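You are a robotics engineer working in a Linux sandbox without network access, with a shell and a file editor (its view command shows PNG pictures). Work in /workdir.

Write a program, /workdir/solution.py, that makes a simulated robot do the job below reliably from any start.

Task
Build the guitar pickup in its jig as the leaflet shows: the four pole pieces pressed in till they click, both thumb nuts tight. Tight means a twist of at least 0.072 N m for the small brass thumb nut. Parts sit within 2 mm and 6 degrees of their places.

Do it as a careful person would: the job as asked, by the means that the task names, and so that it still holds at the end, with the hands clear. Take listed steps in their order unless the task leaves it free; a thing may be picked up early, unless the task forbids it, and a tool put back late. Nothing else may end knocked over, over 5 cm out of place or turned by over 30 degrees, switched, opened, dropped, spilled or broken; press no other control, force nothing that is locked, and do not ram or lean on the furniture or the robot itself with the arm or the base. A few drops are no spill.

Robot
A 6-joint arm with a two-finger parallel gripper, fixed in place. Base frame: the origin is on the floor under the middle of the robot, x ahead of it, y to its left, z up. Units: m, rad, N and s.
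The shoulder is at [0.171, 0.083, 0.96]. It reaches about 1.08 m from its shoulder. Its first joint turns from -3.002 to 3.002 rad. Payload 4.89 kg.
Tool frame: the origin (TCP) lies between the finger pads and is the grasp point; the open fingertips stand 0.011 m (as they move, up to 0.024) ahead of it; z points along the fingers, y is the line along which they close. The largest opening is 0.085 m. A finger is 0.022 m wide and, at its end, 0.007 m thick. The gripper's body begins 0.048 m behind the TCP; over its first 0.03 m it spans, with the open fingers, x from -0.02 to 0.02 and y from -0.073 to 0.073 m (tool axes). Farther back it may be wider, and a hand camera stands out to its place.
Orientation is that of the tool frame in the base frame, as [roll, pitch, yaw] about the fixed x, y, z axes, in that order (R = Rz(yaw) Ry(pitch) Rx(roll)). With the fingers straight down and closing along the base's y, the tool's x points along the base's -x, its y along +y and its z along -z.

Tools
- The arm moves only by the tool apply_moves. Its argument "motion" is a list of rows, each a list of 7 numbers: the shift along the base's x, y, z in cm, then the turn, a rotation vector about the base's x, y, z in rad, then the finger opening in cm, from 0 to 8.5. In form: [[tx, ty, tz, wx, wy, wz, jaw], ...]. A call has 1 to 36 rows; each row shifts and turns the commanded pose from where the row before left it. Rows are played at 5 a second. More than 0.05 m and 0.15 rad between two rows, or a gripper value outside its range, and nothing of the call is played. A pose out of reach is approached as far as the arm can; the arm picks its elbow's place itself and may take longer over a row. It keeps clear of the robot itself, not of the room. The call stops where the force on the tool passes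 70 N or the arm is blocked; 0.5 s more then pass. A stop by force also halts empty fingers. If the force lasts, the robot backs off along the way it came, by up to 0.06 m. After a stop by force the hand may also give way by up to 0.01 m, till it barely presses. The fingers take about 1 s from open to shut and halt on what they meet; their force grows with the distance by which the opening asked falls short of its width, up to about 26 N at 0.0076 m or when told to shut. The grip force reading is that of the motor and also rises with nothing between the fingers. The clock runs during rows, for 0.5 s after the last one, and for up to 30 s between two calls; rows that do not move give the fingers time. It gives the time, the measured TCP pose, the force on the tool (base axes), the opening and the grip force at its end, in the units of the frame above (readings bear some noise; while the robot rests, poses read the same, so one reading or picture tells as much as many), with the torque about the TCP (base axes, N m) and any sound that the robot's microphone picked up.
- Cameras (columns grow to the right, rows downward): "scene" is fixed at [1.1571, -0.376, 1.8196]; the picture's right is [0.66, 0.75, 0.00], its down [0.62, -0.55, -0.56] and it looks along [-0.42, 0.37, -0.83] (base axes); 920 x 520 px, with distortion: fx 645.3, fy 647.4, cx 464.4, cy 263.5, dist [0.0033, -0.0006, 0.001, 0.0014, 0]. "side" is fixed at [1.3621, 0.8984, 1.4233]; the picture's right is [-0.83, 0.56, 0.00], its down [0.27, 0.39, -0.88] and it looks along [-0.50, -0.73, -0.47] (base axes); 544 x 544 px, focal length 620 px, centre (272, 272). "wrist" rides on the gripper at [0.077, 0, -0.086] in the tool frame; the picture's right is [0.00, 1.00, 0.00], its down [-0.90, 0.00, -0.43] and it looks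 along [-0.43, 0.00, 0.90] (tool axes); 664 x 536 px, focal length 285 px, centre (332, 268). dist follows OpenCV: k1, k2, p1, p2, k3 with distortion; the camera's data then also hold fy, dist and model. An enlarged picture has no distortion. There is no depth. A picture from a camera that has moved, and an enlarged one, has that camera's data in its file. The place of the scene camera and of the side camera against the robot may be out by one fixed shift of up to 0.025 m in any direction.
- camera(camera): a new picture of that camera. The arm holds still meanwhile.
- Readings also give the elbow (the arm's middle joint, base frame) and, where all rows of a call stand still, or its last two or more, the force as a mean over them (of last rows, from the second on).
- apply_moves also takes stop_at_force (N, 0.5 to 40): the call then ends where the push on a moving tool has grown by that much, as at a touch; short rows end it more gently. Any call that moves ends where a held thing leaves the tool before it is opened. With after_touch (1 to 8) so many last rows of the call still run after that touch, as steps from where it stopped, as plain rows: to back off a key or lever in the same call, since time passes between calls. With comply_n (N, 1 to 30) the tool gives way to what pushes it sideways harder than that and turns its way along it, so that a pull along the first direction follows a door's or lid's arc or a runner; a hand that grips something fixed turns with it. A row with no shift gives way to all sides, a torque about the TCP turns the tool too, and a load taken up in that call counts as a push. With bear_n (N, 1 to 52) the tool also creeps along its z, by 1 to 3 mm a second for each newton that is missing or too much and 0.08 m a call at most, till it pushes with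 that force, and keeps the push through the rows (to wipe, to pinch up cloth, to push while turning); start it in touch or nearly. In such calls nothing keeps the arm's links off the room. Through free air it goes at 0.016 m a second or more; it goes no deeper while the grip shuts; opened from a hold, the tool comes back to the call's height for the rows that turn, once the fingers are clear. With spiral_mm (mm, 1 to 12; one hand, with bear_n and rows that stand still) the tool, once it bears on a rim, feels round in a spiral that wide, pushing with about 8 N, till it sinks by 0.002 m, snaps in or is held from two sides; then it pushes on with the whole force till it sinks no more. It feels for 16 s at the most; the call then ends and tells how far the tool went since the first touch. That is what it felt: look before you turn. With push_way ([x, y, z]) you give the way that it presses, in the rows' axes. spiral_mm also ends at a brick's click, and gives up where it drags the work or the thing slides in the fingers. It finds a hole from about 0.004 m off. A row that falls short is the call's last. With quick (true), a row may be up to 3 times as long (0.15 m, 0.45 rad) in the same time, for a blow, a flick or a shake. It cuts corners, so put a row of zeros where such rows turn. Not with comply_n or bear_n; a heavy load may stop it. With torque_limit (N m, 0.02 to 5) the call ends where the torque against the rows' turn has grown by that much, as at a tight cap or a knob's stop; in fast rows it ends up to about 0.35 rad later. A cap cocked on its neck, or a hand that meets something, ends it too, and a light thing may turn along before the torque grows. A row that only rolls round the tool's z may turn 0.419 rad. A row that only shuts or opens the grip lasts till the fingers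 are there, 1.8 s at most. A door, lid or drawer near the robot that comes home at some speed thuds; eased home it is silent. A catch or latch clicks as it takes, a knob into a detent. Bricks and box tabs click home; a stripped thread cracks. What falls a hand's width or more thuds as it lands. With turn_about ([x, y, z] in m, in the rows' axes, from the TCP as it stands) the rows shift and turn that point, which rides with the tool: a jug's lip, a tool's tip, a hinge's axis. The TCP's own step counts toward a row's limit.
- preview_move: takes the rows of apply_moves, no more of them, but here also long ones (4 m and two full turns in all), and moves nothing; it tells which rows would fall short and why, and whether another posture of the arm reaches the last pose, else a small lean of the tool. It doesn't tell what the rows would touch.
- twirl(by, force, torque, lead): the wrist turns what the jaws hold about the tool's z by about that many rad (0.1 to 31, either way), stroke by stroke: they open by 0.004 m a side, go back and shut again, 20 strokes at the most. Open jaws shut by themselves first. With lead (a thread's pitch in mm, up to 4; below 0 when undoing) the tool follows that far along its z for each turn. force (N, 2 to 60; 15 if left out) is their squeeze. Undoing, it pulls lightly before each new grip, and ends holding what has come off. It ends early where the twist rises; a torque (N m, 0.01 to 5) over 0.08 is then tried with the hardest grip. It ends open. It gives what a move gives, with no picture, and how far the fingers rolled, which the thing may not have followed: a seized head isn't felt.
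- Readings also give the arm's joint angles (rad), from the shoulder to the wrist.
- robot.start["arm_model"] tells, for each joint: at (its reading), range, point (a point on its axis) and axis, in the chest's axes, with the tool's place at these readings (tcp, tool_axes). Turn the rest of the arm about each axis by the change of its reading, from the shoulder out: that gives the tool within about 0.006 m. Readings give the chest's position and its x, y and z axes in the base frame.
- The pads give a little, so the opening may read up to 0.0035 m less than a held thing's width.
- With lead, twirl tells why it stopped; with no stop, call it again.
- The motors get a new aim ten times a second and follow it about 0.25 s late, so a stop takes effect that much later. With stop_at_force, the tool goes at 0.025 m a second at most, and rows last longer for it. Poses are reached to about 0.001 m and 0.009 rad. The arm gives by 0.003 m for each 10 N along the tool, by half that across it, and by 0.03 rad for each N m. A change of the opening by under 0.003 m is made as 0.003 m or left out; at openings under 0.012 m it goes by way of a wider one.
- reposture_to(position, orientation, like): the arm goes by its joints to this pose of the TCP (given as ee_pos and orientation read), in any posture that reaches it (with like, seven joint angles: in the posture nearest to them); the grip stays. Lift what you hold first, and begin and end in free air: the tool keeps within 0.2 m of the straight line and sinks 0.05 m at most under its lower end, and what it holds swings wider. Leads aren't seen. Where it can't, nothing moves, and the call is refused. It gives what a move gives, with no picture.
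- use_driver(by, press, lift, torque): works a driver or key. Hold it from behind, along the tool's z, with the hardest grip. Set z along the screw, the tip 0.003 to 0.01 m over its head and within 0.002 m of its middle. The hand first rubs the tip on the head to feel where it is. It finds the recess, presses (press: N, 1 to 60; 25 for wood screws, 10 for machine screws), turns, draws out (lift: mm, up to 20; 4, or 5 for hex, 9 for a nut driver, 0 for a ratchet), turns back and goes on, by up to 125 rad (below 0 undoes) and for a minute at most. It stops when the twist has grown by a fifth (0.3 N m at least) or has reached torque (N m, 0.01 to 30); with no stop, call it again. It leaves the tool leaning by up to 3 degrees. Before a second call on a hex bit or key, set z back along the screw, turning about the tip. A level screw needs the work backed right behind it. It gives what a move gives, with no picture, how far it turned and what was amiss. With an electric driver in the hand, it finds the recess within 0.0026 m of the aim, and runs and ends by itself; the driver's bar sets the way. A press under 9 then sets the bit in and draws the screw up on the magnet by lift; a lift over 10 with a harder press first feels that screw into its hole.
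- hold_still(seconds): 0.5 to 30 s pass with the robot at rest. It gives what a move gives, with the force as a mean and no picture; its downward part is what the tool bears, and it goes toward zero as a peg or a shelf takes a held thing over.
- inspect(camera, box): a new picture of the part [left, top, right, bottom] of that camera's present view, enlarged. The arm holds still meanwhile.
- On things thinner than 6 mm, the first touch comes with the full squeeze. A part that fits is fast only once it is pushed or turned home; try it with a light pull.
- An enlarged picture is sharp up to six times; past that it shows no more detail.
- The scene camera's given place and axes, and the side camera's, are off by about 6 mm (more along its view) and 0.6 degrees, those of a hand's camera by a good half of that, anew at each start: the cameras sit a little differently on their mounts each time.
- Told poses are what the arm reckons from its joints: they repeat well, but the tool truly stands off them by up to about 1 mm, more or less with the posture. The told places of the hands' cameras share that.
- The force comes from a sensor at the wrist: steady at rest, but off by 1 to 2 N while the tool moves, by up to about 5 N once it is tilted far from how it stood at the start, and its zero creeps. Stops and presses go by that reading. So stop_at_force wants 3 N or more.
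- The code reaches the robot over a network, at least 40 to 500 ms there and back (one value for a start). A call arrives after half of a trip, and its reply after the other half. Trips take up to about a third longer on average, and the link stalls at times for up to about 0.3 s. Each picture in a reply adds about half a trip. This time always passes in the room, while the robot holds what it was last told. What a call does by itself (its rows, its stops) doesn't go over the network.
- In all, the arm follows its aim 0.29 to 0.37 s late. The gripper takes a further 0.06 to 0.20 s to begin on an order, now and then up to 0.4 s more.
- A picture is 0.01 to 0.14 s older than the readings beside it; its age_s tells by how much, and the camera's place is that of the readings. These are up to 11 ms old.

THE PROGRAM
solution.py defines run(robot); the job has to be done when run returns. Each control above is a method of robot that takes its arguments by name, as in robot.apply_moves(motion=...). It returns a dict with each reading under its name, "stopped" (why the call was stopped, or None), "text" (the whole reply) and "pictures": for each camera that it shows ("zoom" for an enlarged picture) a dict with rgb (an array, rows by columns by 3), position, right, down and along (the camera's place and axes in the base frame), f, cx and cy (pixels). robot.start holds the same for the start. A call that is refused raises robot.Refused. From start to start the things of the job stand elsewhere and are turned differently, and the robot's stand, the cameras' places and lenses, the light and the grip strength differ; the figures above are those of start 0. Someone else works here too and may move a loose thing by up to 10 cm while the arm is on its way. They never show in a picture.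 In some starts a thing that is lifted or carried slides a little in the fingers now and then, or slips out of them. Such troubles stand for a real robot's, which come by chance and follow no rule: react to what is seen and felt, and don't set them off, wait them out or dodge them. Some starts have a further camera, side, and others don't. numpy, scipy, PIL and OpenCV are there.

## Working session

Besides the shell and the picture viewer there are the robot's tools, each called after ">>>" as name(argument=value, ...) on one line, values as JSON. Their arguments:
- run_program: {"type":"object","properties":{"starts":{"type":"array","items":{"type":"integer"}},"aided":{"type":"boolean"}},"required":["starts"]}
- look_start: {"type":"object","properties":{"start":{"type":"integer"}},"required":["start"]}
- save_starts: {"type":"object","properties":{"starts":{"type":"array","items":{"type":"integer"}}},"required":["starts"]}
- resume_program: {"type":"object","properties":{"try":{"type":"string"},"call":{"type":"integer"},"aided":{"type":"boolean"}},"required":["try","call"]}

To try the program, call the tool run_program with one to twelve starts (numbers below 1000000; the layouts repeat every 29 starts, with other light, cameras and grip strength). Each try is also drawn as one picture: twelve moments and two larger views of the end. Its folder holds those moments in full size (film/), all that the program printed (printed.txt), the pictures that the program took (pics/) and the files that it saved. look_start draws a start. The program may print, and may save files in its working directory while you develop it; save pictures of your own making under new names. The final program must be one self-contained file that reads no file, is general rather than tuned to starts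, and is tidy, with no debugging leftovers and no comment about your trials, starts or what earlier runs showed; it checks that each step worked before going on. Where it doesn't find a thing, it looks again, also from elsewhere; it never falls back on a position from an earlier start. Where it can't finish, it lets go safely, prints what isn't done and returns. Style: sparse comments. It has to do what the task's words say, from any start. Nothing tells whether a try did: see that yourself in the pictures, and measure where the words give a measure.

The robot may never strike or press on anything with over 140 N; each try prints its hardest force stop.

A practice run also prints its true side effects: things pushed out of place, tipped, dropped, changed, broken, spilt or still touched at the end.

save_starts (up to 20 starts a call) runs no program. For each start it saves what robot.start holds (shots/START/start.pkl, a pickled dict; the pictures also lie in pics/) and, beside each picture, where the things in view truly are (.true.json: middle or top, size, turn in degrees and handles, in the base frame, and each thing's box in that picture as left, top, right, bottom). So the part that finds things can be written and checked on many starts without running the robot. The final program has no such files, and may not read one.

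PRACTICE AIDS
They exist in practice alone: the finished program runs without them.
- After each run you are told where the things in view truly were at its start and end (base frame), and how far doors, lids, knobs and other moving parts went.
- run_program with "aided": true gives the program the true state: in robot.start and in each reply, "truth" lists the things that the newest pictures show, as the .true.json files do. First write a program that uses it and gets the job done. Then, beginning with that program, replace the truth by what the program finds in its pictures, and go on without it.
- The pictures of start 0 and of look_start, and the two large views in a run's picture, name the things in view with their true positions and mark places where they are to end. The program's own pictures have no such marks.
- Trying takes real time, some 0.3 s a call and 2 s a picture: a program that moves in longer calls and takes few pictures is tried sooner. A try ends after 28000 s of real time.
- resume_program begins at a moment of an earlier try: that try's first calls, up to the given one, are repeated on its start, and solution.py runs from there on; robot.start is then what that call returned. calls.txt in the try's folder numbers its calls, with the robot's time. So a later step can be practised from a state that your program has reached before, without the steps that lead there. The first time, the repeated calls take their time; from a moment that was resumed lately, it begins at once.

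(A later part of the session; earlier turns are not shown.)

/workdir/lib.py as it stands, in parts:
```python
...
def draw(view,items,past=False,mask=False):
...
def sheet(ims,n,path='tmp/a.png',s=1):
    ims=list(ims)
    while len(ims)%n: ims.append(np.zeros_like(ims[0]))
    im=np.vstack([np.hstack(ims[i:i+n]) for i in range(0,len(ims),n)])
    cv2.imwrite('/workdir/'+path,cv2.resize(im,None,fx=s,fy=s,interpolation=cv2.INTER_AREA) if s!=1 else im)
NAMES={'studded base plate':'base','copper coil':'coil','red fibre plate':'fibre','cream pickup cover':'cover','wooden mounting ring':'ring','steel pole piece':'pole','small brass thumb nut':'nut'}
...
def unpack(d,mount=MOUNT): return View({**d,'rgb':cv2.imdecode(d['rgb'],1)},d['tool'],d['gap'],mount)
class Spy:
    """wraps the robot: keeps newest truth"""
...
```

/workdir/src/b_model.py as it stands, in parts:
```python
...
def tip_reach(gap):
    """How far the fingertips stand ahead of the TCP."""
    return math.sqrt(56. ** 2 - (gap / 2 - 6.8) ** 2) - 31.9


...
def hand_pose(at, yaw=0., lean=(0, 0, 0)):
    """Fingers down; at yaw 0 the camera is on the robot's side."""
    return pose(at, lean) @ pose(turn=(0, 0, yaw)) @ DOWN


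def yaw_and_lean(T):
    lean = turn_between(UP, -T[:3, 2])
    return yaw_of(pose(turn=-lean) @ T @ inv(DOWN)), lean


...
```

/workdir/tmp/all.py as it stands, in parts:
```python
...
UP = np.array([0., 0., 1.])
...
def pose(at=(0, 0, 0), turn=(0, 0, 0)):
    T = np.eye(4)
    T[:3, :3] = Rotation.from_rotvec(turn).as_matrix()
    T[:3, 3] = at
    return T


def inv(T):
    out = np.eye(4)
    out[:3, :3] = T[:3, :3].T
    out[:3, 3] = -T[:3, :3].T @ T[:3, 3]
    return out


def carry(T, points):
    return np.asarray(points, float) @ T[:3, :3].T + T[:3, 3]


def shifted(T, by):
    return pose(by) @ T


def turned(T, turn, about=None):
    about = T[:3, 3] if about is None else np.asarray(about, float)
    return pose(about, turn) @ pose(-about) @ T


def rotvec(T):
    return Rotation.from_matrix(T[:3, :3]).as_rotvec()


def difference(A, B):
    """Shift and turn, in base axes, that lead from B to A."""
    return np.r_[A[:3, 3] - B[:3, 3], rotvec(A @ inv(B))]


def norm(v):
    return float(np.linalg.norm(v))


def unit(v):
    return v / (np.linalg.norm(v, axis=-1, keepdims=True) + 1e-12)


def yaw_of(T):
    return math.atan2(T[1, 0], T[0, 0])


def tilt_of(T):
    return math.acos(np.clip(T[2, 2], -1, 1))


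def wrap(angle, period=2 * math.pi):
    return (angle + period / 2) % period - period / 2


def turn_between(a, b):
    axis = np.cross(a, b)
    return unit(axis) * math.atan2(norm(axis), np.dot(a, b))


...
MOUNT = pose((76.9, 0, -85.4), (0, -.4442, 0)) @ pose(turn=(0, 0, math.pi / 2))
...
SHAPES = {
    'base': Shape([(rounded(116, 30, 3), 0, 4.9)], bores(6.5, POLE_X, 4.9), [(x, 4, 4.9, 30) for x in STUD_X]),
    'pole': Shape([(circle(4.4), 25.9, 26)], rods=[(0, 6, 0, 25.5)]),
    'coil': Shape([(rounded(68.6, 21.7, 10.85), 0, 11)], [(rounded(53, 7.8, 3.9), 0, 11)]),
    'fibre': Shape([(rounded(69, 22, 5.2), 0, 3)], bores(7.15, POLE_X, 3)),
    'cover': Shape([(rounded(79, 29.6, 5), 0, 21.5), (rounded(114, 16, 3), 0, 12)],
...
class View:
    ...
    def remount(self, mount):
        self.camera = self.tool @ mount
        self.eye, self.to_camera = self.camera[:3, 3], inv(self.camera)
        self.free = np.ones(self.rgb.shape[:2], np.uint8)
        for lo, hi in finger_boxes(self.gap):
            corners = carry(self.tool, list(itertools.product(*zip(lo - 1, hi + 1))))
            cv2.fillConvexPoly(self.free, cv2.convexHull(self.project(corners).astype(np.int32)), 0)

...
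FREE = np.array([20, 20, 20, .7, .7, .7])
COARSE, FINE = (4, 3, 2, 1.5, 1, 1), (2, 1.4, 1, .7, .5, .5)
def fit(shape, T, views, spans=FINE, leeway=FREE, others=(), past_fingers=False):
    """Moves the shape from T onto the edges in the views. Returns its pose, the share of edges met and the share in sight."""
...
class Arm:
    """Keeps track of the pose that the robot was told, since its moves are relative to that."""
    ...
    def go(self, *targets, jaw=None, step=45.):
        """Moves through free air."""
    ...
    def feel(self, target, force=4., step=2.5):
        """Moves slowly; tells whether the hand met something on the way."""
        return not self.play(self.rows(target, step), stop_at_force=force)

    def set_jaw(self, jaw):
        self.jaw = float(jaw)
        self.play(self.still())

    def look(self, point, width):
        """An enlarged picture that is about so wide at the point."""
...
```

>>> run_program(starts=[38,39,40,41,42,43,44,45,46,47], aided=true)

```text
start 38: the program ran to its end; ended at 42 s after 29 calls; force stops 0; side effects: none; picture: runs/010_start38/film.png
truly, at the start (base frame, m): studded base plate middle [0.967, -0.135, 0.875], turned 81.0 degrees; copper coil middle [0.85, 0.12, 0.865], turned -84.0 degrees; red fibre plate middle [0.886, 0.017, 0.873], turned 59.0 degrees; cream pickup cover middle [0.961, 0.133, 0.871], turned 162.0 degrees; wooden mounting ring middle [0.781, -0.216, 0.872], turned -90.0 degrees; steel pole piece middle [0.8, 0.019, 0.877], turned -90.0 degrees; steel pole piece middle [0.8, -0.017, 0.877], turned -90.0 degrees; steel pole piece middle [0.8, -0.053, 0.877], turned -90.0 degrees; steel pole piece middle [0.8, -0.089, 0.877], turned -90.0 degrees; small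 brass thumb nut middle [0.849, -0.079, 0.867], turned -75.0 degrees; small brass thumb nut middle [0.851, -0.121, 0.867], turned -58.0 degrees
truly, at the end (base frame, m): studded base plate middle [0.967, -0.135, 0.875], turned 81.0 degrees; copper coil middle [0.85, 0.12, 0.865], turned -84.0 degrees; red fibre plate middle [0.886, 0.017, 0.873], turned 59.0 degrees; cream pickup cover middle [0.961, 0.133, 0.871], turned 162.0 degrees; wooden mounting ring middle [0.781, -0.216, 0.872], turned -90.0 degrees; steel pole piece middle [0.8, 0.019, 0.877], turned -90.0 degrees; steel pole piece middle [0.8, -0.017, 0.877], turned -90.0 degrees; steel pole piece middle [0.8, -0.053, 0.877], turned -90.0 degrees; steel pole piece middle [0.8, -0.089, 0.877], turned -90.0 degrees; small brass thumb nut middle [0.849, -0.079, 0.867], turned -75.0 degrees; small brass thumb nut middle [0.851, -0.121, 0.867], turned -58.0 degrees; cross-head screwdriver middle [1.1, -0.127, 0.872], turned 10.0 degrees; tin face plate middle [1.074, 0.128, 0.86], turned -86.0 degrees; outer bass tuning key middle [1.013, -0.334, 0.896], turned to 0.0 degrees (shut 0.0, open 360.0); outer treble tuning key middle [1.093, -0.312, 0.896], turned to -0.0 degrees (shut 0.0, open 360.0); bench dog middle [1.195, 0.12, 0.849], turned -80.0 degrees
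truly, parts that move: outer bass string post turns from 0 (shut) to 360 (open) degrees: 0 at the start, 0 to 0 on the way, 0 at the end; outer bass tuning key turns from 0 (shut) to 360 (open) degrees: 0 at the start, 0 to 0 on the way, 0 at the end; outer treble tuning key turns from 0 (shut) to 360 (open) degrees: -0 at the start, -0 to -0 on the way, -0 at the end

start 39: the program ran to its end; ended at 40 s after 29 calls; force stops 0; side effects: none; picture: runs/010_start39/film.png
truly, at the start (base frame, m): studded base plate middle [0.814, 0.008, 0.887], turned -75.0 degrees; copper coil middle [0.744, 0.019, 0.865], turned 75.0 degrees; red fibre plate middle [0.756, 0.005, 0.869], turned -105.0 degrees; cream pickup cover middle [0.827, 0.172, 0.871], turned 168.0 degrees; wooden mounting ring middle [0.684, -0.137, 0.872], turned -97.0 degrees; steel pole piece middle [0.7, 0.069, 0.877], turned -90.0 degrees; steel pole piece middle [0.7, 0.033, 0.877], turned -90.0 degrees; steel pole piece middle [0.7, -0.003, 0.877], turned -90.0 degrees; steel pole piece middle [0.7, -0.039, 0.877], turned -90.0 degrees; small brass thumb nut middle [0.658, 0.046, 0.867], turned -97.0 degrees; small brass thumb nut middle [0.75, -0.077, 0.867], turned 97.0 degrees
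truly, at the end (base frame, m): studded base plate middle [0.814, 0.008, 0.887], turned -75.0 degrees; copper coil middle [0.744, 0.019, 0.865], turned 75.0 degrees; red fibre plate middle [0.756, 0.005, 0.869], turned -105.0 degrees; cream pickup cover middle [0.827, 0.172, 0.871], turned 168.0 degrees; wooden mounting ring middle [0.684, -0.137, 0.872], turned -97.0 degrees; steel pole piece middle [0.7, 0.069, 0.877], turned -90.0 degrees; steel pole piece middle [0.7, 0.033, 0.877], turned -90.0 degrees; steel pole piece middle [0.7, -0.003, 0.877], turned -90.0 degrees; steel pole piece middle [0.7, -0.039, 0.877], turned -90.0 degrees; small brass thumb nut middle [0.658, 0.046, 0.867], turned -97.0 degrees; small brass thumb nut middle [0.75, -0.077, 0.867], turned 97.0 degrees; cross-head screwdriver middle [1.0, -0.077, 0.872], turned 10.0 degrees; tin face plate middle [0.98, 0.19, 0.86], turned -88.0 degrees; outer bass tuning key middle [0.913, -0.284, 0.896], turned to 0.0 degrees (shut 0.0, open 360.0); outer bass string post middle [0.941, -0.276, 0.923], turned to 0.0 degrees (shut 0.0, open 360.0); outer treble string post middle [0.966, -0.269, 0.923], turned to -0.0 degrees (shut 0.0, open 360.0)
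truly, parts that move: outer bass string post turns from 0 (shut) to 360 (open) degrees: 0 at the start, 0 to 0 on the way, 0 at the end; outer treble string post turns from 0 (shut) to 360 (open) degrees: -0 at the start, -0 to -0 on the way, -0 at the end; outer bass tuning key turns from 0 (shut) to 360 (open) degrees: 0 at the start, 0 to 0 on the way, 0 at the end; inner bass string post turns from 0 (shut) to 360 (open) degrees: 0 at the start, 0 to 0 on the way, 0 at the end; inner bass tuning key turns from 0 (shut) to 360 (open) degrees: 0 at the start, 0 to 0 on the way, 0 at the end

start 40: the program ran to its end; ended at 50 s after 29 calls; force stops 0; side effects: none; picture: runs/010_start40/film.png
truly, at the start (base frame, m): studded base plate middle [0.751, 0.035, 0.887], turned -121.0 degrees; copper coil middle [0.616, 0.228, 0.865], turned 8.0 degrees; red fibre plate middle [0.774, -0.055, 0.873], turned 17.0 degrees; cream pickup cover middle [0.733, 0.166, 0.871], turned 25.0 degrees; wooden mounting ring middle [0.621, -0.166, 0.871], turned -94.0 degrees; steel pole piece middle [0.65, 0.069, 0.877], turned -90.0 degrees; steel pole piece middle [0.65, 0.033, 0.877], turned -90.0 degrees; steel pole piece middle [0.65, -0.003, 0.877], turned -90.0 degrees; steel pole piece middle [0.65, -0.039, 0.877], turned -90.0 degrees; small brass thumb nut middle [0.805, -0.166, 0.867], turned -37.0 degrees; small brass thumb nut middle [0.592, -0.06, 0.867], turned -155.0 degrees; outer bass tuning key middle [0.864, -0.284, 0.896], turned to 0.0 degrees (shut 0.0, open 360.0); cross-head screwdriver middle [0.95, -0.077, 0.872], turned 10.0 degrees; outer bass string post middle [0.891, -0.276, 0.923], turned to 0.0 degrees (shut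 0.0, open 360.0)
truly, at the end (base frame, m): studded base plate middle [0.751, 0.035, 0.887], turned -121.0 degrees; copper coil middle [0.616, 0.228, 0.865], turned 8.0 degrees; red fibre plate middle [0.774, -0.055, 0.873], turned 17.0 degrees; cream pickup cover middle [0.733, 0.166, 0.871], turned 25.0 degrees; wooden mounting ring middle [0.621, -0.166, 0.871], turned -94.0 degrees; steel pole piece middle [0.65, 0.069, 0.877], turned -90.0 degrees; steel pole piece middle [0.65, 0.033, 0.877], turned -90.0 degrees; steel pole piece middle [0.65, -0.003, 0.877], turned -90.0 degrees; steel pole piece middle [0.65, -0.039, 0.877], turned -90.0 degrees; small brass thumb nut middle [0.805, -0.166, 0.867], turned -37.0 degrees; small brass thumb nut middle [0.592, -0.06, 0.867], turned -155.0 degrees; cross-head screwdriver middle [0.95, -0.077, 0.872], turned 10.0 degrees; tin face plate middle [0.93, 0.19, 0.86], turned -88.0 degrees; outer bass tuning key middle [0.864, -0.284, 0.896], turned to 0.0 degrees (shut 0.0, open 360.0); outer bass string post middle [0.891, -0.276, 0.923], turned to 0.0 degrees (shut 0.0, open 360.0); bench dog middle [1.045, 0.17, 0.849], turned -80.0 degrees
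truly, parts that move: outer bass tuning key turns from 0 (shut) to 360 (open) degrees: 0 at the start, 0 to 0 on the way, 0 at the end; outer bass string post turns from 0 (shut) to 360 (open) degrees: 0 at the start, 0 to 0 on the way, 0 at the end; outer treble string post turns from 0 (shut) to 360 (open) degrees: -0 at the start, -0 to -0 on the way, -0 at the end; inner bass tuning key turns from 0 (shut) to 360 (open) degrees: 0 at the start, 0 to 0 on the way, 0 at the end; outer treble tuning key turns from 0 (shut) to 360 (open) degrees: -0 at the start, -0 to -0 on the way, -0 at the end; inner bass string post turns from 0 (shut) to 360 (open) degrees: 0 at the start, 0 to 0 on the way, 0 at the end

start 41: the program ran to its end; ended at 40 s after 29 calls; force stops 0; side effects: none; picture: runs/010_start41/film.png
truly, at the start (base frame, m): studded base plate middle [0.688, -0.073, 0.875], turned 82.0 degrees; copper coil middle [0.81, 0.077, 0.865], turned 119.0 degrees; red fibre plate middle [0.887, -0.145, 0.871], turned -77.0 degrees; cream pickup cover middle [0.901, 0.059, 0.871], turned 83.0 degrees; wooden mounting ring middle [0.704, -0.282, 0.869], turned -88.0 degrees; steel pole piece middle [0.75, -0.031, 0.877], turned -90.0 degrees; steel pole piece middle [0.75, -0.067, 0.877], turned -90.0 degrees; steel pole piece middle [0.75, -0.103, 0.877], turned -90.0 degrees; steel pole piece middle [0.75, -0.139, 0.877], turned -90.0 degrees; small brass thumb nut middle [0.9, -0.278, 0.867], turned -96.0 degrees; small brass thumb nut middle [0.812, -0.172, 0.867], turned -170.0 degrees
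truly, at the end (base frame, m): studded base plate middle [0.688, -0.073, 0.875], turned 82.0 degrees; copper coil middle [0.81, 0.077, 0.865], turned 119.0 degrees; red fibre plate middle [0.887, -0.145, 0.871], turned -77.0 degrees; cream pickup cover middle [0.901, 0.059, 0.871], turned 83.0 degrees; wooden mounting ring middle [0.704, -0.282, 0.869], turned -88.0 degrees; steel pole piece middle [0.75, -0.031, 0.877], turned -90.0 degrees; steel pole piece middle [0.75, -0.067, 0.877], turned -90.0 degrees; steel pole piece middle [0.75, -0.103, 0.877], turned -90.0 degrees; steel pole piece middle [0.75, -0.139, 0.877], turned -90.0 degrees; small brass thumb nut middle [0.9, -0.278, 0.867], turned -96.0 degrees; small brass thumb nut middle [0.812, -0.172, 0.867], turned -170.0 degrees; cross-head screwdriver middle [1.05, -0.177, 0.872], turned 10.0 degrees; tin face plate middle [1.03, 0.09, 0.86], turned -88.0 degrees; outer bass tuning key middle [0.964, -0.384, 0.896], turned to 0.0 degrees (shut 0.0, open 360.0); outer bass string post middle [0.991, -0.376, 0.923], turned to 0.0 degrees (shut 0.0, open 360.0); outer treble tuning key middle [1.043, -0.361, 0.896], turned to -0.0 degrees (shut 0.0, open 360.0)
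truly, parts that move: outer bass string post turns from 0 (shut) to 360 (open) degrees: 0 at the start, 0 to 0 on the way, 0 at the end; outer bass tuning key turns from 0 (shut) to 360 (open) degrees: 0 at the start, 0 to 0 on the way, 0 at the end; outer treble tuning key turns from 0 (shut) to 360 (open) degrees: -0 at the start, -0 to -0 on the way, -0 at the end

start 42: the program ran to its end; ended at 39 s after 29 calls; force stops 0; side effects: none; picture: runs/010_start42/film.png
truly, at the start (base frame, m): studded base plate middle [0.735, 0.276, 0.875], turned -49.0 degrees; copper coil middle [0.596, 0.173, 0.865], turned -81.0 degrees; red fibre plate middle [0.612, 0.185, 0.868], turned -76.0 degrees; cream pickup cover middle [0.706, 0.106, 0.871], turned 76.0 degrees; wooden mounting ring middle [0.653, -0.085, 0.87], turned -64.0 degrees; steel pole piece middle [0.65, 0.169, 0.877], turned -90.0 degrees; steel pole piece middle [0.65, 0.133, 0.877], turned -90.0 degrees; steel pole piece middle [0.65, 0.097, 0.877], turned -90.0 degrees; steel pole piece middle [0.65, 0.061, 0.877], turned -90.0 degrees; small brass thumb nut middle [0.809, -0.033, 0.867], turned 168.0 degrees; small brass thumb nut middle [0.594, 0.087, 0.867], turned 122.0 degrees
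truly, at the end (base frame, m): studded base plate middle [0.735, 0.276, 0.875], turned -49.0 degrees; copper coil middle [0.596, 0.173, 0.865], turned -81.0 degrees; red fibre plate middle [0.612, 0.185, 0.868], turned -76.0 degrees; cream pickup cover middle [0.706, 0.106, 0.871], turned 76.0 degrees; wooden mounting ring middle [0.653, -0.085, 0.87], turned -64.0 degrees; steel pole piece middle [0.65, 0.169, 0.877], turned -90.0 degrees; steel pole piece middle [0.65, 0.133, 0.877], turned -90.0 degrees; steel pole piece middle [0.65, 0.097, 0.877], turned -90.0 degrees; steel pole piece middle [0.65, 0.061, 0.877], turned -90.0 degrees; small brass thumb nut middle [0.809, -0.033, 0.867], turned 168.0 degrees; small brass thumb nut middle [0.594, 0.087, 0.867], turned 122.0 degrees; cross-head screwdriver middle [0.95, 0.023, 0.872], turned 10.0 degrees; tin face plate middle [0.93, 0.29, 0.86], turned -88.0 degrees; outer bass tuning key middle [0.864, -0.184, 0.896], turned to -0.0 degrees (shut 0.0, open 360.0); bench dog middle [1.045, 0.27, 0.849], turned -80.0 degrees; bench dog middle [1.045, -0.03, 0.849], turned -90.0 degrees
truly, parts that move: outer bass tuning key turns from 0 (shut) to 360 (open) degrees: -0 at the start, -0 to -0 on the way, -0 at the end; outer treble tuning key turns from 0 (shut) to 360 (open) degrees: 0 at the start, 0 to 0 on the way, 0 at the end; inner bass tuning key turns from 0 (shut) to 360 (open) degrees: -0 at the start, -0 to -0 on the way, -0 at the end; inner treble tuning key turns from 0 (shut) to 360 (open) degrees: 0 at the start, 0 to 0 on the way, 0 at the end; outer bass string post turns from 0 (shut) to 360 (open) degrees: -0 at the start, -0 to -0 on the way, -0 at the end; outer treble string post turns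 from 0 (shut) to 360 (open) degrees: 0 at the start, 0 to 0 on the way, 0 at the end; inner bass string post turns from 0 (shut) to 360 (open) degrees: -0 at the start, -0 to -0 on the way, -0 at the end

start 43: the program ran to its end; ended at 37 s after 29 calls; force stops 0; side effects: none; picture: runs/010_start43/film.png
truly, at the start (base frame, m): studded base plate middle [0.719, 0.131, 0.885], turned -90.0 degrees; copper coil middle [0.694, -0.076, 0.865], turned -125.0 degrees; red fibre plate middle [0.912, 0.01, 0.868], turned -28.0 degrees; cream pickup cover middle [0.86, 0.132, 0.871], turned 5.0 degrees; wooden mounting ring middle [0.73, -0.216, 0.872], turned -93.0 degrees; steel pole piece middle [0.75, 0.019, 0.877], turned -90.0 degrees; steel pole piece middle [0.75, -0.017, 0.877], turned -90.0 degrees; steel pole piece middle [0.75, -0.053, 0.877], turned -90.0 degrees; steel pole piece middle [0.75, -0.089, 0.877], turned -90.0 degrees; small brass thumb nut middle [0.787, 0.082, 0.867], turned -137.0 degrees; small brass thumb nut middle [0.793, -0.031, 0.867], turned -18.0 degrees; pickup leaflet middle [0.822, 0.425, 0.993], turned -88.0 degrees
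truly, at the end (base frame, m): studded base plate middle [0.719, 0.131, 0.885], turned -90.0 degrees; copper coil middle [0.694, -0.076, 0.865], turned -125.0 degrees; red fibre plate middle [0.912, 0.01, 0.868], turned -28.0 degrees; cream pickup cover middle [0.86, 0.132, 0.871], turned 5.0 degrees; wooden mounting ring middle [0.73, -0.216, 0.872], turned -93.0 degrees; steel pole piece middle [0.75, 0.019, 0.877], turned -90.0 degrees; steel pole piece middle [0.75, -0.017, 0.877], turned -90.0 degrees; steel pole piece middle [0.75, -0.053, 0.877], turned -90.0 degrees; steel pole piece middle [0.75, -0.089, 0.877], turned -90.0 degrees; small brass thumb nut middle [0.787, 0.082, 0.867], turned -137.0 degrees; small brass thumb nut middle [0.793, -0.031, 0.867], turned -18.0 degrees; cross-head screwdriver middle [1.05, -0.127, 0.872], turned 10.0 degrees; tin face plate middle [1.03, 0.14, 0.86], turned -88.0 degrees; outer bass tuning key middle [0.963, -0.334, 0.896], turned to 0.0 degrees (shut 0.0, open 360.0); outer bass string post middle [0.991, -0.326, 0.923], turned to 0.0 degrees (shut 0.0, open 360.0); outer treble string post middle [1.016, -0.319, 0.923], turned to -0.0 degrees (shut 0.0, open 360.0)
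truly, parts that move: outer bass string post turns from 0 (shut) to 360 (open) degrees: 0 at the start, 0 to 0 on the way, 0 at the end; outer bass tuning key turns from 0 (shut) to 360 (open) degrees: 0 at the start, 0 to 0 on the way, 0 at the end; outer treble string post turns from 0 (shut) to 360 (open) degrees: -0 at the start, -0 to -0 on the way, -0 at the end; inner bass string post turns from 0 (shut) to 360 (open) degrees: 0 at the start, 0 to 0 on the way, 0 at the end; inner bass tuning key turns from 0 (shut) to 360 (open) degrees: 0 at the start, 0 to 0 on the way, 0 at the end

start 44: the program ran to its end; ended at 40 s after 29 calls; force stops 0; side effects: none; picture: runs/010_start44/film.png
truly, at the start (base frame, m): studded base plate middle [0.702, 0.029, 0.88], turned 95.0 degrees; copper coil middle [0.829, 0.059, 0.865], turned 99.0 degrees; red fibre plate middle [0.813, -0.052, 0.868], turned -120.0 degrees; cream pickup cover middle [0.917, -0.015, 0.871], turned 124.0 degrees; wooden mounting ring middle [0.735, -0.25, 0.872], turned -90.0 degrees; steel pole piece middle [0.75, -0.031, 0.877], turned -90.0 degrees; steel pole piece middle [0.75, -0.103, 0.877], turned -90.0 degrees; steel pole piece middle [0.75, -0.139, 0.877], turned -90.0 degrees; small brass thumb nut middle [0.793, -0.132, 0.867], turned -95.0 degrees; small brass thumb nut middle [0.788, -0.179, 0.867], turned 92.0 degrees
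truly, at the end (base frame, m): studded base plate middle [0.702, 0.029, 0.88], turned 95.0 degrees; copper coil middle [0.829, 0.059, 0.865], turned 99.0 degrees; red fibre plate middle [0.813, -0.052, 0.868], turned -120.0 degrees; cream pickup cover middle [0.917, -0.015, 0.871], turned 124.0 degrees; wooden mounting ring middle [0.735, -0.25, 0.872], turned -90.0 degrees; steel pole piece middle [0.75, -0.031, 0.877], turned -90.0 degrees; steel pole piece middle [0.75, -0.067, 0.877], turned -90.0 degrees; steel pole piece middle [0.75, -0.103, 0.877], turned -90.0 degrees; steel pole piece middle [0.75, -0.139, 0.877], turned -90.0 degrees; small brass thumb nut middle [0.793, -0.132, 0.867], turned -95.0 degrees; small brass thumb nut middle [0.788, -0.179, 0.867], turned 92.0 degrees; cross-head screwdriver middle [1.05, -0.177, 0.872], turned 10.0 degrees; tin face plate middle [1.03, 0.09, 0.86], turned -88.0 degrees; outer bass tuning key middle [0.963, -0.384, 0.896], turned to 0.0 degrees (shut 0.0, open 360.0); outer treble tuning key middle [1.043, -0.361, 0.896], turned to -0.0 degrees (shut 0.0, open 360.0); pickup leaflet middle [0.793, 0.354, 0.993], turned -94.0 degrees
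truly, parts that move: outer bass tuning key turns from 0 (shut) to 360 (open) degrees: 0 at the start, 0 to 0 on the way, 0 at the end; outer treble string post turns from 0 (shut) to 360 (open) degrees: -0 at the start, -0 to -0 on the way, -0 at the end; outer bass string post turns from 0 (shut) to 360 (open) degrees: 0 at the start, 0 to 0 on the way, 0 at the end; outer treble tuning key turns from 0 (shut) to 360 (open) degrees: -0 at the start, -0 to -0 on the way, -0 at the end

start 45: the program ran to its end; ended at 38 s after 29 calls; force stops 0; side effects: none; picture: runs/010_start45/film.png
truly, at the start (base frame, m): studded base plate middle [0.826, 0.241, 0.886], turned -149.0 degrees; copper coil middle [0.856, 0.248, 0.865], turned -92.0 degrees; red fibre plate middle [0.948, 0.049, 0.869], turned 65.0 degrees; cream pickup cover middle [0.952, 0.22, 0.871], turned 41.0 degrees; wooden mounting ring middle [0.796, -0.099, 0.868], turned -84.0 degrees; steel pole piece middle [0.8, 0.119, 0.877], turned -90.0 degrees; steel pole piece middle [0.8, 0.083, 0.877], turned -90.0 degrees; steel pole piece middle [0.8, 0.047, 0.877], turned -90.0 degrees; steel pole piece middle [0.8, 0.011, 0.877], turned -90.0 degrees; small brass thumb nut middle [0.844, 0.121, 0.867], turned 105.0 degrees; small brass thumb nut middle [0.906, -0.21, 0.867], turned -1.0 degrees
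truly, at the end (base frame, m): studded base plate middle [0.826, 0.241, 0.886], turned -149.0 degrees; copper coil middle [0.856, 0.248, 0.865], turned -92.0 degrees; red fibre plate middle [0.948, 0.049, 0.869], turned 65.0 degrees; cream pickup cover middle [0.952, 0.22, 0.871], turned 41.0 degrees; wooden mounting ring middle [0.796, -0.099, 0.868], turned -84.0 degrees; steel pole piece middle [0.8, 0.119, 0.877], turned -90.0 degrees; steel pole piece middle [0.8, 0.083, 0.877], turned -90.0 degrees; steel pole piece middle [0.8, 0.047, 0.877], turned -90.0 degrees; steel pole piece middle [0.8, 0.011, 0.877], turned -90.0 degrees; small brass thumb nut middle [0.844, 0.121, 0.867], turned 105.0 degrees; small brass thumb nut middle [0.906, -0.21, 0.867], turned -1.0 degrees; cross-head screwdriver middle [1.1, -0.027, 0.872], turned 10.0 degrees; tin face plate middle [1.08, 0.24, 0.86], turned -88.0 degrees; outer bass tuning key middle [1.014, -0.234, 0.896], turned to 0.0 degrees (shut 0.0, open 360.0); outer bass string post middle [1.041, -0.226, 0.923], turned to 0.0 degrees (shut 0.0, open 360.0); outer treble string post middle [1.066, -0.219, 0.923], turned to -0.0 degrees (shut 0.0, open 360.0)
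truly, parts that move: outer bass tuning key turns from 0 (shut) to 360 (open) degrees: 0 at the start, 0 to 0 on the way, 0 at the end; outer bass string post turns from 0 (shut) to 360 (open) degrees: 0 at the start, 0 to 0 on the way, 0 at the end; outer treble string post turns from 0 (shut) to 360 (open) degrees: -0 at the start, -0 to -0 on the way, -0 at the end

start 46: the program ran to its end; ended at 36 s after 29 calls; force stops 0; side effects: none; picture: runs/010_start46/film.png
truly, at the start (base frame, m): studded base plate middle [0.795, 0.245, 0.875], turned -15.0 degrees; copper coil middle [0.751, 0.019, 0.865], turned 82.0 degrees; red fibre plate middle [0.841, 0.052, 0.868], turned 108.0 degrees; cream pickup cover middle [0.666, 0.061, 0.871], turned 94.0 degrees; wooden mounting ring middle [0.663, -0.116, 0.87], turned -93.0 degrees; steel pole piece middle [0.7, 0.119, 0.877], turned -90.0 degrees; steel pole piece middle [0.7, 0.083, 0.877], turned -90.0 degrees; steel pole piece middle [0.7, 0.047, 0.877], turned -90.0 degrees; steel pole piece middle [0.7, 0.011, 0.877], turned -90.0 degrees; small brass thumb nut middle [0.833, -0.107, 0.867], turned 129.0 degrees; small brass thumb nut middle [0.785, -0.19, 0.867], turned 172.0 degrees
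truly, at the end (base frame, m): studded base plate middle [0.795, 0.245, 0.875], turned -15.0 degrees; copper coil middle [0.751, 0.019, 0.865], turned 82.0 degrees; red fibre plate middle [0.841, 0.052, 0.868], turned 108.0 degrees; cream pickup cover middle [0.666, 0.061, 0.871], turned 94.0 degrees; wooden mounting ring middle [0.663, -0.116, 0.87], turned -93.0 degrees; steel pole piece middle [0.7, 0.119, 0.877], turned -90.0 degrees; steel pole piece middle [0.7, 0.083, 0.877], turned -90.0 degrees; steel pole piece middle [0.7, 0.047, 0.877], turned -90.0 degrees; steel pole piece middle [0.7, 0.011, 0.877], turned -90.0 degrees; small brass thumb nut middle [0.833, -0.107, 0.867], turned 129.0 degrees; small brass thumb nut middle [0.785, -0.19, 0.867], turned 172.0 degrees; cross-head screwdriver middle [1.0, -0.027, 0.872], turned 10.0 degrees; tin face plate middle [0.98, 0.24, 0.86], turned -88.0 degrees; outer bass tuning key middle [0.914, -0.234, 0.896], turned to 0.0 degrees (shut 0.0, open 360.0); outer treble tuning key middle [0.993, -0.211, 0.896], turned to -0.0 degrees (shut 0.0, open 360.0); pickup leaflet middle [0.762, 0.51, 0.993], turned -83.0 degrees
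truly, parts that move: outer bass tuning key turns from 0 (shut) to 360 (open) degrees: 0 at the start, 0 to 0 on the way, 0 at the end; inner bass tuning key turns from 0 (shut) to 360 (open) degrees: 0 at the start, 0 to 0 on the way, 0 at the end; outer treble tuning key turns from 0 (shut) to 360 (open) degrees: -0 at the start, -0 to -0 on the way, -0 at the end; inner treble tuning key turns from 0 (shut) to 360 (open) degrees: -0 at the start, -0 to -0 on the way, -0 at the end; outer bass string post turns from 0 (shut) to 360 (open) degrees: 0 at the start, 0 to 0 on the way, 0 at the end; inner bass string post turns from 0 (shut) to 360 (open) degrees: 0 at the start, 0 to 0 on the way, 0 at the end; outer treble string post turns from 0 (shut) to 360 (open) degrees: -0 at the start, -0 to -0 on the way, -0 at the end

start 47: the program ran to its end; ended at 40 s after 29 calls; force stops 0; side effects: none; picture: runs/010_start47/film.png
truly, at the start (base frame, m): studded base plate middle [0.64, 0.107, 0.875], turned 82.0 degrees; copper coil middle [0.753, 0.152, 0.865], turned -120.0 degrees; red fibre plate middle [0.802, -0.003, 0.873], turned -118.0 degrees; cream pickup cover middle [0.843, 0.128, 0.871], turned -74.0 degrees; wooden mounting ring middle [0.699, -0.187, 0.871], turned -88.0 degrees; steel pole piece middle [0.7, 0.019, 0.877], turned -90.0 degrees; steel pole piece middle [0.7, -0.017, 0.877], turned -90.0 degrees; steel pole piece middle [0.7, -0.053, 0.877], turned -90.0 degrees; steel pole piece middle [0.7, -0.089, 0.877], turned -90.0 degrees; small brass thumb nut middle [0.775, 0.086, 0.867], turned -130.0 degrees; small brass thumb nut middle [0.814, -0.315, 0.867], turned -110.0 degrees
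truly, at the end (base frame, m): studded base plate middle [0.64, 0.107, 0.875], turned 82.0 degrees; copper coil middle [0.753, 0.152, 0.865], turned -120.0 degrees; red fibre plate middle [0.802, -0.003, 0.873], turned -118.0 degrees; cream pickup cover middle [0.843, 0.128, 0.871], turned -74.0 degrees; wooden mounting ring middle [0.699, -0.187, 0.871], turned -88.0 degrees; steel pole piece middle [0.7, 0.019, 0.877], turned -90.0 degrees; steel pole piece middle [0.7, -0.017, 0.877], turned -90.0 degrees; steel pole piece middle [0.7, -0.053, 0.877], turned -90.0 degrees; steel pole piece middle [0.7, -0.089, 0.877], turned -90.0 degrees; small brass thumb nut middle [0.775, 0.086, 0.867], turned -130.0 degrees; small brass thumb nut middle [0.814, -0.315, 0.867], turned -110.0 degrees; cross-head screwdriver middle [1.0, -0.127, 0.872], turned 10.0 degrees; tin face plate middle [0.98, 0.14, 0.86], turned -88.0 degrees; outer bass tuning key middle [0.913, -0.334, 0.896], turned to 0.0 degrees (shut 0.0, open 360.0); bench dog middle [1.095, 0.12, 0.849], turned -80.0 degrees; inner bass tuning key middle [0.927, -0.382, 0.896], turned to 0.0 degrees (shut 0.0, open 360.0)
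truly, parts that move: outer bass tuning key turns from 0 (shut) to 360 (open) degrees: 0 at the start, 0 to 0 on the way, 0 at the end; inner bass tuning key turns from 0 (shut) to 360 (open) degrees: 0 at the start, 0 to 0 on the way, 0 at the end; outer treble tuning key turns from 0 (shut) to 360 (open) degrees: -0 at the start, -0 to -0 on the way, -0 at the end; outer bass string post turns from 0 (shut) to 360 (open) degrees: 0 at the start, 0 to 0 on the way, 0 at the end; outer treble string post turns from 0 (shut) to 360 (open) degrees: -0 at the start, -0 to -0 on the way, -0 at the end; inner bass string post turns from 0 (shut) to 360 (open) degrees: 0 at the start, 0 to 0 on the way, 0 at the end
```

```bash
cd /workdir
cat > src/e_calib.py <<'EOF'


# ---------------------------------------------------------------- where the camera really sits

def landmarks(views):
    """Pairs of sight lines, in camera axes, to marks that two of the views share."""
    finder, found, pairs = cv2.SIFT_create(1500, contrastThreshold=.012), [], []
    for view in views:
        grey = cv2.GaussianBlur(cv2.cvtColor(view.rgb, cv2.COLOR_RGB2GRAY), (0, 0), .7)
        marks, looks = finder.detectAndCompute(grey, view.free)
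        if len(marks) > 10:
            pixels = np.array([mark.pt for mark in marks]) - .25
            found.append((view, unit(np.c_[(pixels - view.centre) / view.f, np.ones(len(pixels))]), looks))
    for (a, rays_a, looks_a), (b, rays_b, looks_b) in itertools.combinations(found, 2):
        same = [m for m, rival in cv2.BFMatcher().knnMatch(looks_a, looks_b, k=2) if m.distance < .75 * rival.distance]
        if norm(a.eye - b.eye) > 40:
            pairs.append((a, rays_a[[m.queryIdx for m in same]], b, rays_b[[m.trainIdx for m in same]]))
    return pairs


def triangulate(pairs, mount):
    """The marks' places, and by how much (in mm at 250 mm) their sight lines pass each other."""
    points, misses = [], []
    for a, rays_a, b, rays_b in pairs:
        A, B = a.tool @ mount, b.tool @ mount
        rays_a, rays_b, baseline = rays_a @ A[:3, :3].T, rays_b @ B[:3, :3].T, B[:3, 3] - A[:3, 3]
        normal = np.cross(rays_a, rays_b)
        depth = (np.cross(baseline, rays_b) * normal).sum(1) / (np.square(normal).sum(1) + 1e-12)
        points.append(A[:3, 3] + rays_a * depth[:, None])
        misses.append(unit(normal) @ baseline / np.maximum(abs(depth), 100) * 250)
    return np.vstack(points), np.concatenate(misses)


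def commonest_height(points, within):
    z = np.sort(points[:, 2])
    level = z[(np.searchsorted(z, z + within) - np.searchsorted(z, z - within)).argmax()]
    return float(np.median(z[abs(z - level) < within]))


def calibrate(pairs):
    """The mount that makes the sight lines meet. Its shift along the tool stays unknown."""
    def mount_of(x):
        return turned(shifted(MOUNT, (x[0], x[1], 0)), x[2:] / 1000)

    x = np.zeros(5)
    for scale in (3, 1, .4, .2):
        x = least_squares(lambda x: triangulate(pairs, mount_of(x))[1], x, loss='arctan', f_scale=scale * 2).x
    return mount_of(x)
EOF
cat > tmp/c.py <<'EOF'
import sys; sys.path.insert(0,'/workdir')
from lib import *
import time
out={}
for s in range(38,48):
    D=pickle.load(open(f'runs/010_start{s}/log.pkl','rb')); t0=time.time()
    V=[unpack(p) for t,p in D['log']]
    P,m=triangulate(landmarks(V[:3]),MOUNT); z0=commonest_height(P[abs(m)<3],4)
    pairs=landmarks(V[3:]); mount=calibrate(pairs); P,m=triangulate(pairs,mount); tz=commonest_height(P[abs(m)<.4],1.2)
    near=(abs(m)<.4)&(abs(P[:,2]-tz)<2); pl=np.linalg.lstsq(np.c_[P[near,:2]-P[near,:2].mean(0),np.ones(near.sum())],P[near,2],rcond=None)[0]
    rack=np.mean([t['centre'] for t in D['truth'] if 'pole' in t['name']],0)*1000
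    for v in V: v.remount(mount)
    T,sc,_=fit(SHAPES['rack'],pose((rack[0],rack[1],tz),(0,0,np.pi/2)),V[-3:],COARSE+FINE,np.array([5,5,3,.002,.002,.05]))
    J,sj,_=fit(SHAPES['jig'],pose((rack[0]+110,rack[1],tz),(0,0,np.pi/2)),V[-3:],COARSE+FINE,np.array([5,5,3,.002,.002,.05]))
    tt=[h[1][2]-23.8-30 for h in D['touch']]
    print(s,round(z0,1),(mount[:3,3]-MOUNT[:3,3])[:2],rotvec(mount@inv(MOUNT))*1000,(abs(m)<.4).sum(),len(m),'tz',round(tz,2),pl[:2]*1000,'rack',T[:3,3]-(rack[0],rack[1],tz),round(sc,2),'jig',J[:3,3]-(rack[0]+110,rack[1],tz),round(sj,2),'touch',np.array(tt),[round(h[2][2],1) for h in D['touch']],round(time.time()-t0,1))
    out[s]=shifted(mount,(0,0,tz-np.mean(tt)))
pickle.dump(out,open('tmp/mounts.pkl','wb'))
sheet([v.rgb[...,::-1] for v in V],4,s=.55)
EOF
python tmp/c.py
```

```text
38 857.0 [-1.98  1.46] [0.91 5.04 1.21] 1818 2910 tz 855.45 [0.62 0.47] rack [-0.03 -0.61 -0.  ] 0.79 jig [ 0.03 -0.77  0.86] 0.6 touch [860.5 860.5] [np.float64(1.3), np.float64(1.0)] 1.2
39 864.1 [-1.94  2.08] [-9.57  1.23  8.35] 1632 2603 tz 863.04 [1.84 1.33] rack [-0.05 -0.2   0.03] 0.85 jig [-0.32 -0.26  0.65] 0.58 touch [860.7 860.5] [np.float64(-0.1), np.float64(0.2)] 1.3
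40 855.3 [ 1.33 -0.68] [ 1.28 -0.06  2.  ] 1516 2680 tz 855.42 [1.34 1.2 ] rack [-0.21 -0.18 -0.25] 0.77 jig [-0.57 -0.05  0.27] 0.51 touch [860.4 860.6] [np.float64(0.1), np.float64(1.3)] 1.3
41 862.7 [-0.05  2.98] [ 1.14  8.85 -5.07] 1225 2346 tz 859.21 [0.6  0.76] rack [0.12 0.22 0.02] 0.76 jig [-0.08  0.24  0.81] 0.68 touch [860.6 860.6] [np.float64(0.4), np.float64(0.6)] 1.2
42 859.8 [ 0.13 -0.83] [1.62 1.34 3.98] 2516 3645 tz 858.46 [1.29 0.71] rack [-0.01 -0.07  0.03] 0.81 jig [-0.16 -0.13  0.71] 0.71 touch [860.3 860.5] [np.float64(1.0), np.float64(0.9)] 1.2
43 867.8 [-2.92  1.52] [-5.46  9.45 -0.33] 1658 2750 tz 866.11 [0.13 2.91] rack [-0.02 -0.35 -0.2 ] 0.78 jig [-0.23 -0.24  0.46] 0.72 touch [860.5 860.6] [np.float64(1.0), np.float64(0.8)] 1.3
44 860.9 [ 0.07 -1.94] [ 0.9  -4.59 -1.05] 2099 3074 tz 861.78 [0.85 0.85] rack [ 0.05 -0.52 -0.26] 0.83 jig [-0.19 -0.45  0.46] 0.69 touch [860.7 860.9] [np.float64(0.8), np.float64(1.0)] 1.3
45 862.0 [-1.87 -1.93] [-3.1  -0.19  0.22] 1711 2603 tz 861.52 [1.42 0.  ] rack [-0.01 -0.48  0.21] 0.74 jig [-0.37 -0.44  0.57] 0.64 touch [860.4 860.4] [np.float64(0.4), np.float64(0.8)] 1.2
46 864.2 [ 0.44 -0.05] [-1.96  0.12 -1.98] 2472 3679 tz 864.07 [0.24 1.84] rack [0.14 0.02 0.16] 0.84 jig [-0.1   0.08  0.55] 0.7 touch [860.2 860.3] [np.float64(1.0), np.float64(0.7)] 1.3
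47 860.8 [-1.85 -0.22] [ 6.59 -2.4   1.44] 2650 3651 tz 860.56 [1.53 1.39] rack [ 0.39 -0.84  0.18] 0.81 jig [ 0.13 -1.01  0.66] 0.66 touch [860.7 860.7] [np.float64(0.5), np.float64(0.8)] 1.2
```

View /workdir/tmp/a.png

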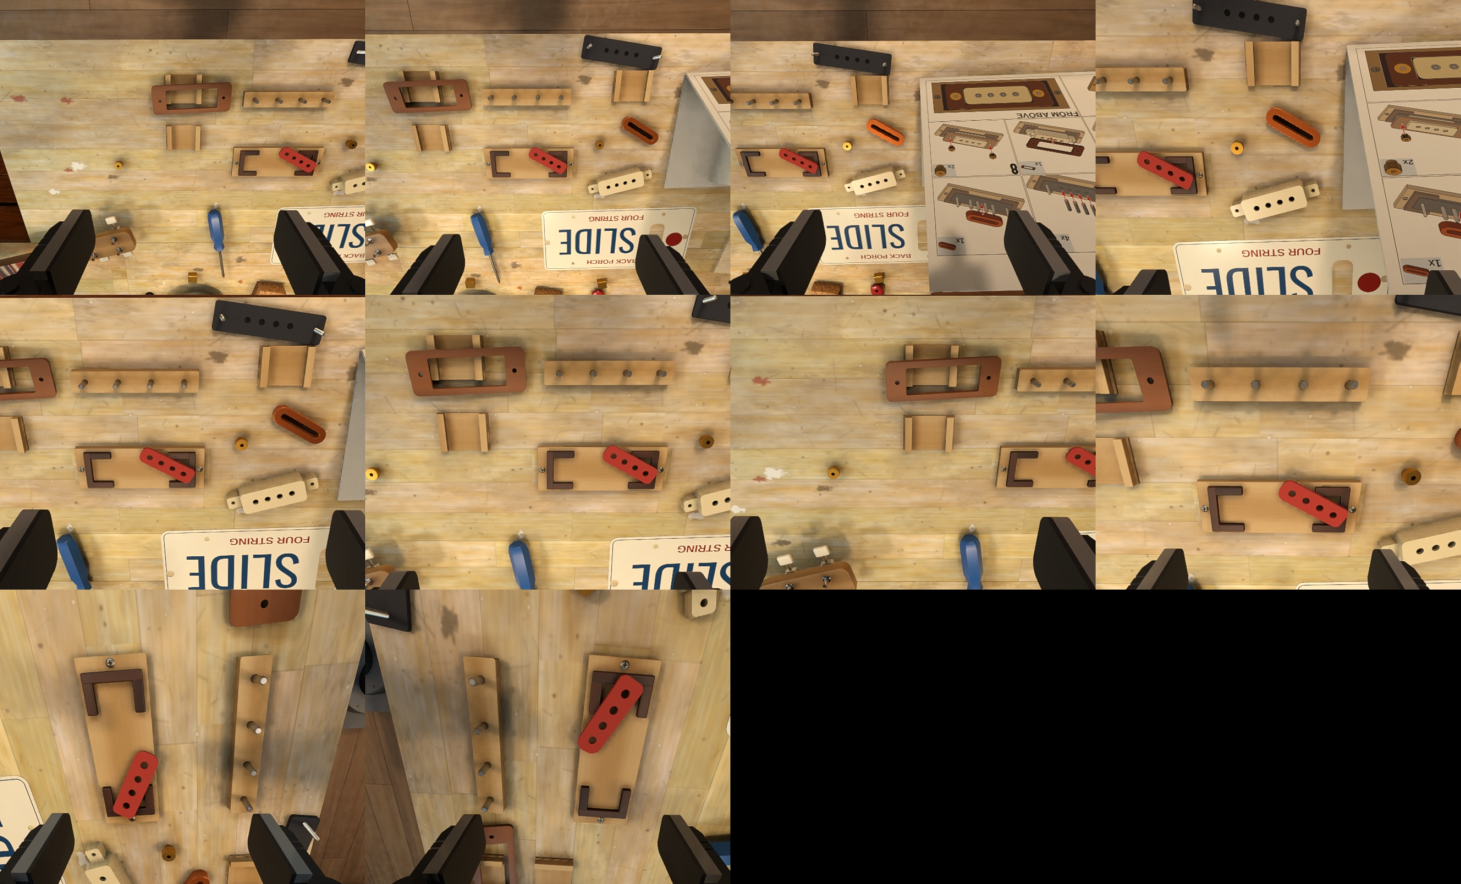

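```bash
cd /workdir && cat > exp.py <<'EOF'
from lib import *
import os,time
S=SHAPES
FLAT=np.array([10,10,.4,.003,.003,.3]); HELD=np.array([3,.4,2,.04,.2,.04])
class X:
    def __init__(s,robot,state=None):
        s.robot=robot=Spy(robot); s.n=0; s.ims=[]
        if state:
            s.__dict__.update(pickle.load(open(state,'rb'))); robot.start['pictures']={'wrist':s.lens}
        s.arm=Arm(robot)
        if state: s.arm.mount=s.mount; s.arm.jaw=s.jaw
        else: s.lens=robot.start['pictures']['wrist']; s.T={}
    def save(s,name):
        pickle.dump(dict(lens=s.lens,mount=s.arm.mount,jaw=s.arm.jaw,T=s.T,table=s.table,tr=s.tr,held=getattr(s,'held',None)),open(name+'.pkl','wb')); print('SAVED',name,'t',s.arm.reply['t'])
        if s.ims: sheet(s.ims,min(4,len(s.ims)),'tmp/a.png',.55 if len(s.ims)>4 else .7)
    def say(s,tag):
        a=s.arm; print(tag,a.tool[:3,3],'err',difference(a.tool,a.aim)*[1,1,1,1e3,1e3,1e3],'F',a.force,'gap %.1f'%a.gap,a.reply['stopped'],'|',a.reply['text'].split('\n')[0][:0] if 0 else [l for l in a.reply['text'].split('\n') if 'sound' in l or 'click' in l or 'heard' in l])
    def survey(s):
        arm=s.arm; p=arm.tool[:3,3]
        arm.go(hand_pose((p[0],p[1],1195)),hand_pose((740,0,1195))); arm.look((780,0,860),1000)
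        s.tr=list(s.robot.truth.values())
        rack=np.mean([t['centre'] for t in s.tr if 'pole' in t['name']],0)*1000; jig=np.array([rack[0]+110,rack[1],860]); V=[]
        for x,dy in ((740,100),(670,-150)):
            arm.go(hand_pose((x,jig[1]+dy,1195))); V.append(arm.look(jig+(-35,dy*.9,0),440))
        mid=jig+(-55,0,0); arm.go(hand_pose((740,jig[1],1160)))
        for yaw,h in ((0,150),(1.5,130),(-1.5,130)):
            arm.go(hand_pose(mid+(20,0,h),yaw)); V.append(arm.look(mid-10*np.array([np.cos(yaw),np.sin(yaw),0]),330))
        pairs=landmarks(V); mount=calibrate(pairs); P,m=triangulate(pairs,mount); tz=commonest_height(P[abs(m)<.4],1.2)
        arm.go(hand_pose(mid+(0,0,90)),jaw=0); arm.set_jaw(0)
        for tag,at in (('pole',np.array([rack[0],rack[1]+18,890])),('board',jig+(0,0,8)),('table',mid)):
            arm.go(hand_pose(at+(0,0,70)),hand_pose(at+(0,0,24+8))); arm.feel(hand_pose(at+(0,0,24-5))); z=arm.tool[2,3]-23.8; print('touch',tag,z); arm.go(hand_pose(at+(0,0,70)))
        s.table=z; arm.mount=shifted(mount,(0,0,tz-z))
        for v in V: v.remount(arm.mount)
        for n,at in (('rack',rack),('jig',jig)):
            s.T[n],sc,_=fit(S[n],pose((at[0],at[1],z),(0,0,np.pi/2)),V[-3:],COARSE+FINE,np.array([5,5,3,.002,.002,.05])); print(n,s.T[n][:3,3],sc)
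        s.tr=list(s.robot.truth.values())
    def find(s,name,k=0):
        t=[t for t in s.tr if NAMES[t['name']]==name][k]; c=np.array(t['centre'])*1000; yaw=wrap(np.radians(t['yaw']),np.pi) if name not in('nut','pole') else 0
        s.arm.go(hand_pose(np.r_[s.arm.tool[:2,3],950],yaw_and_lean(s.arm.tool)[0]),hand_pose((c[0],c[1],950),yaw),jaw=85); s.arm.set_jaw(85)
        v=s.arm.look(c,S[name].radius*2.4+30); tl=np.radians(t['tilt'])
        C=[fit(S[name],pose(c,(0,0,np.radians(t['yaw'])))@pose(turn=(tl*np.cos(a),tl*np.sin(a),0))@pose(-S[name].middle*(name!='nut')-(0,0,7*(name=='nut'))),[v],COARSE+FINE,FREE if tl else FLAT) for a in (np.arange(8)*np.pi/4 if tl else [0])]
        T,sc,_=max(C,key=lambda c:c[1]); print('found',name,T[:3,3],np.degrees([yaw_of(T),tilt_of(T)]),round(sc,2)); s.ims.append(draw(v,[(S[name],T)])); return T
    def pick(s,name,T,tipz,width,yaw=None,align=True):
        arm=s.arm; yaw=wrap(yaw_of(T),np.pi) if yaw is None else yaw
        lean=turn_between(UP,T[:3,2]) if align else np.zeros(3)
        G=hand_pose(carry(T,(0,0,tipz)),yaw,lean)@pose((0,0,-tip_reach(width)))
        arm.go(G@pose((0,0,-35)),G@pose((0,0,-10)),jaw=width+8); arm.set_jaw(width+8)
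        print('hit' if arm.feel(G) else 'free'); s.say('at grasp'); arm.set_jaw(0); s.say('closed')
        s.held=inv(arm.tool)@T; arm.go(shifted(arm.aim,(0,0,10)),shifted(arm.aim,(0,0,45))); s.say('lifted'); s.inhand(name)
    def inhand(s,name):
        arm=s.arm; T=arm.tool@s.held; v=arm.look(carry(T,S[name].middle),S[name].radius*2.6+20); T=v.tool@s.held
        T2,sc,sh=fit(S[name],T,[v],(2,2,1.4,1,.7,.5,.4,.4),np.array([3,3,2 if name not in('pole','nut') else .3,.1,.1,.1])); new=inv(v.tool)@T2
        print('in hand',name,new[:3,3],'change',difference(new,s.held)*[1,1,1,1e3,1e3,1e3],round(sc,2),round(sh,2)); s.held=new; s.ims.append(draw(v,[(S[name],T2)],mask=True))
    def goal(s,P):
        C=[P@pose(turn=(0,0,a))@inv(s.held) for a in (0,np.pi)]
        return min(C,key=lambda G:abs(yaw_and_lean(G)[0]-.2))
    def check(s,name,P,lee=np.array([3,3,3,.1,.1,.1]),others=()):
        v=s.arm.look(carry(P,S[name].middle),S[name].radius*2.4+30); T,sc,sh=fit(S[name],P,[v],COARSE+FINE,lee,others)
        print('check',name,difference(T,P)*[1,1,1,1e3,1e3,1e3],round(sc,2),round(sh,2),[(t['centre'],t['tilt']) for t in s.robot.last if NAMES[t['name']]==name]); s.ims.append(draw(v,[(S[name],T)])); return T
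EOF
cat > solution.py <<'EOF'
import sys; sys.path.insert(0,'/workdir')
from exp import *
def run(robot):
    x=X(robot); arm=x.arm; x.survey(); x.save('surveyed')
    T=x.find('base'); x.pick('base',T,.8,30)
    P=x.T['jig']@pose((0,0,7.1)); G=x.goal(P)
    arm.go(shifted(G,(0,0,45))); x.inhand('base'); G=x.goal(P)
    arm.go(shifted(G,(0,0,10))); x.say('hover'); arm.feel(shifted(G,(0,0,-3)),5); x.say('down'); print(difference(arm.tool,G))
    arm.set_jaw(38); arm.go(shifted(G,(0,0,55)),jaw=38); arm.set_jaw(85); x.T['base']=x.check('base',P); x.save('base')
    R=x.T['rack']; pole=R@pose((54,0,4)); arm.go(hand_pose(carry(pole,(0,0,85)))); pole=x.check('pole',pole,np.array([3,3,.2,.01,.01,.01]))
    x.pick('pole',pole,17,6,0,False)
    P=x.T['base']@pose((22.5,0,0)); G=hand_pose((0,0,0)); G=shifted(G,P[:3,3]-carry(G,s.held[:3,3]) if 0 else P[:3,3]-carry(G,x.held[:3,3]))
    arm.go(shifted(G,(0,0,45))); arm.go(shifted(G,(0,0,10))); x.say('hover'); x.inhand('pole')
    arm.feel(shifted(G,(0,0,-3)),5); x.say('down'); print(difference(arm.tool,G)); print(arm.reply['text']); x.inhand('pole'); x.save('pole_touch')
    arm.feel(shifted(G,(0,0,-8)),15); x.say('down'); print(difference(arm.tool,G)); print(arm.reply['text'][:300]); x.inhand('pole')
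    arm.set_jaw(14); arm.go(shifted(G,(0,0,45))); x.check('pole',P,np.array([3,3,3,.1,.1,.01])); x.save('pole')
EOF
```

```text
(no output)
```

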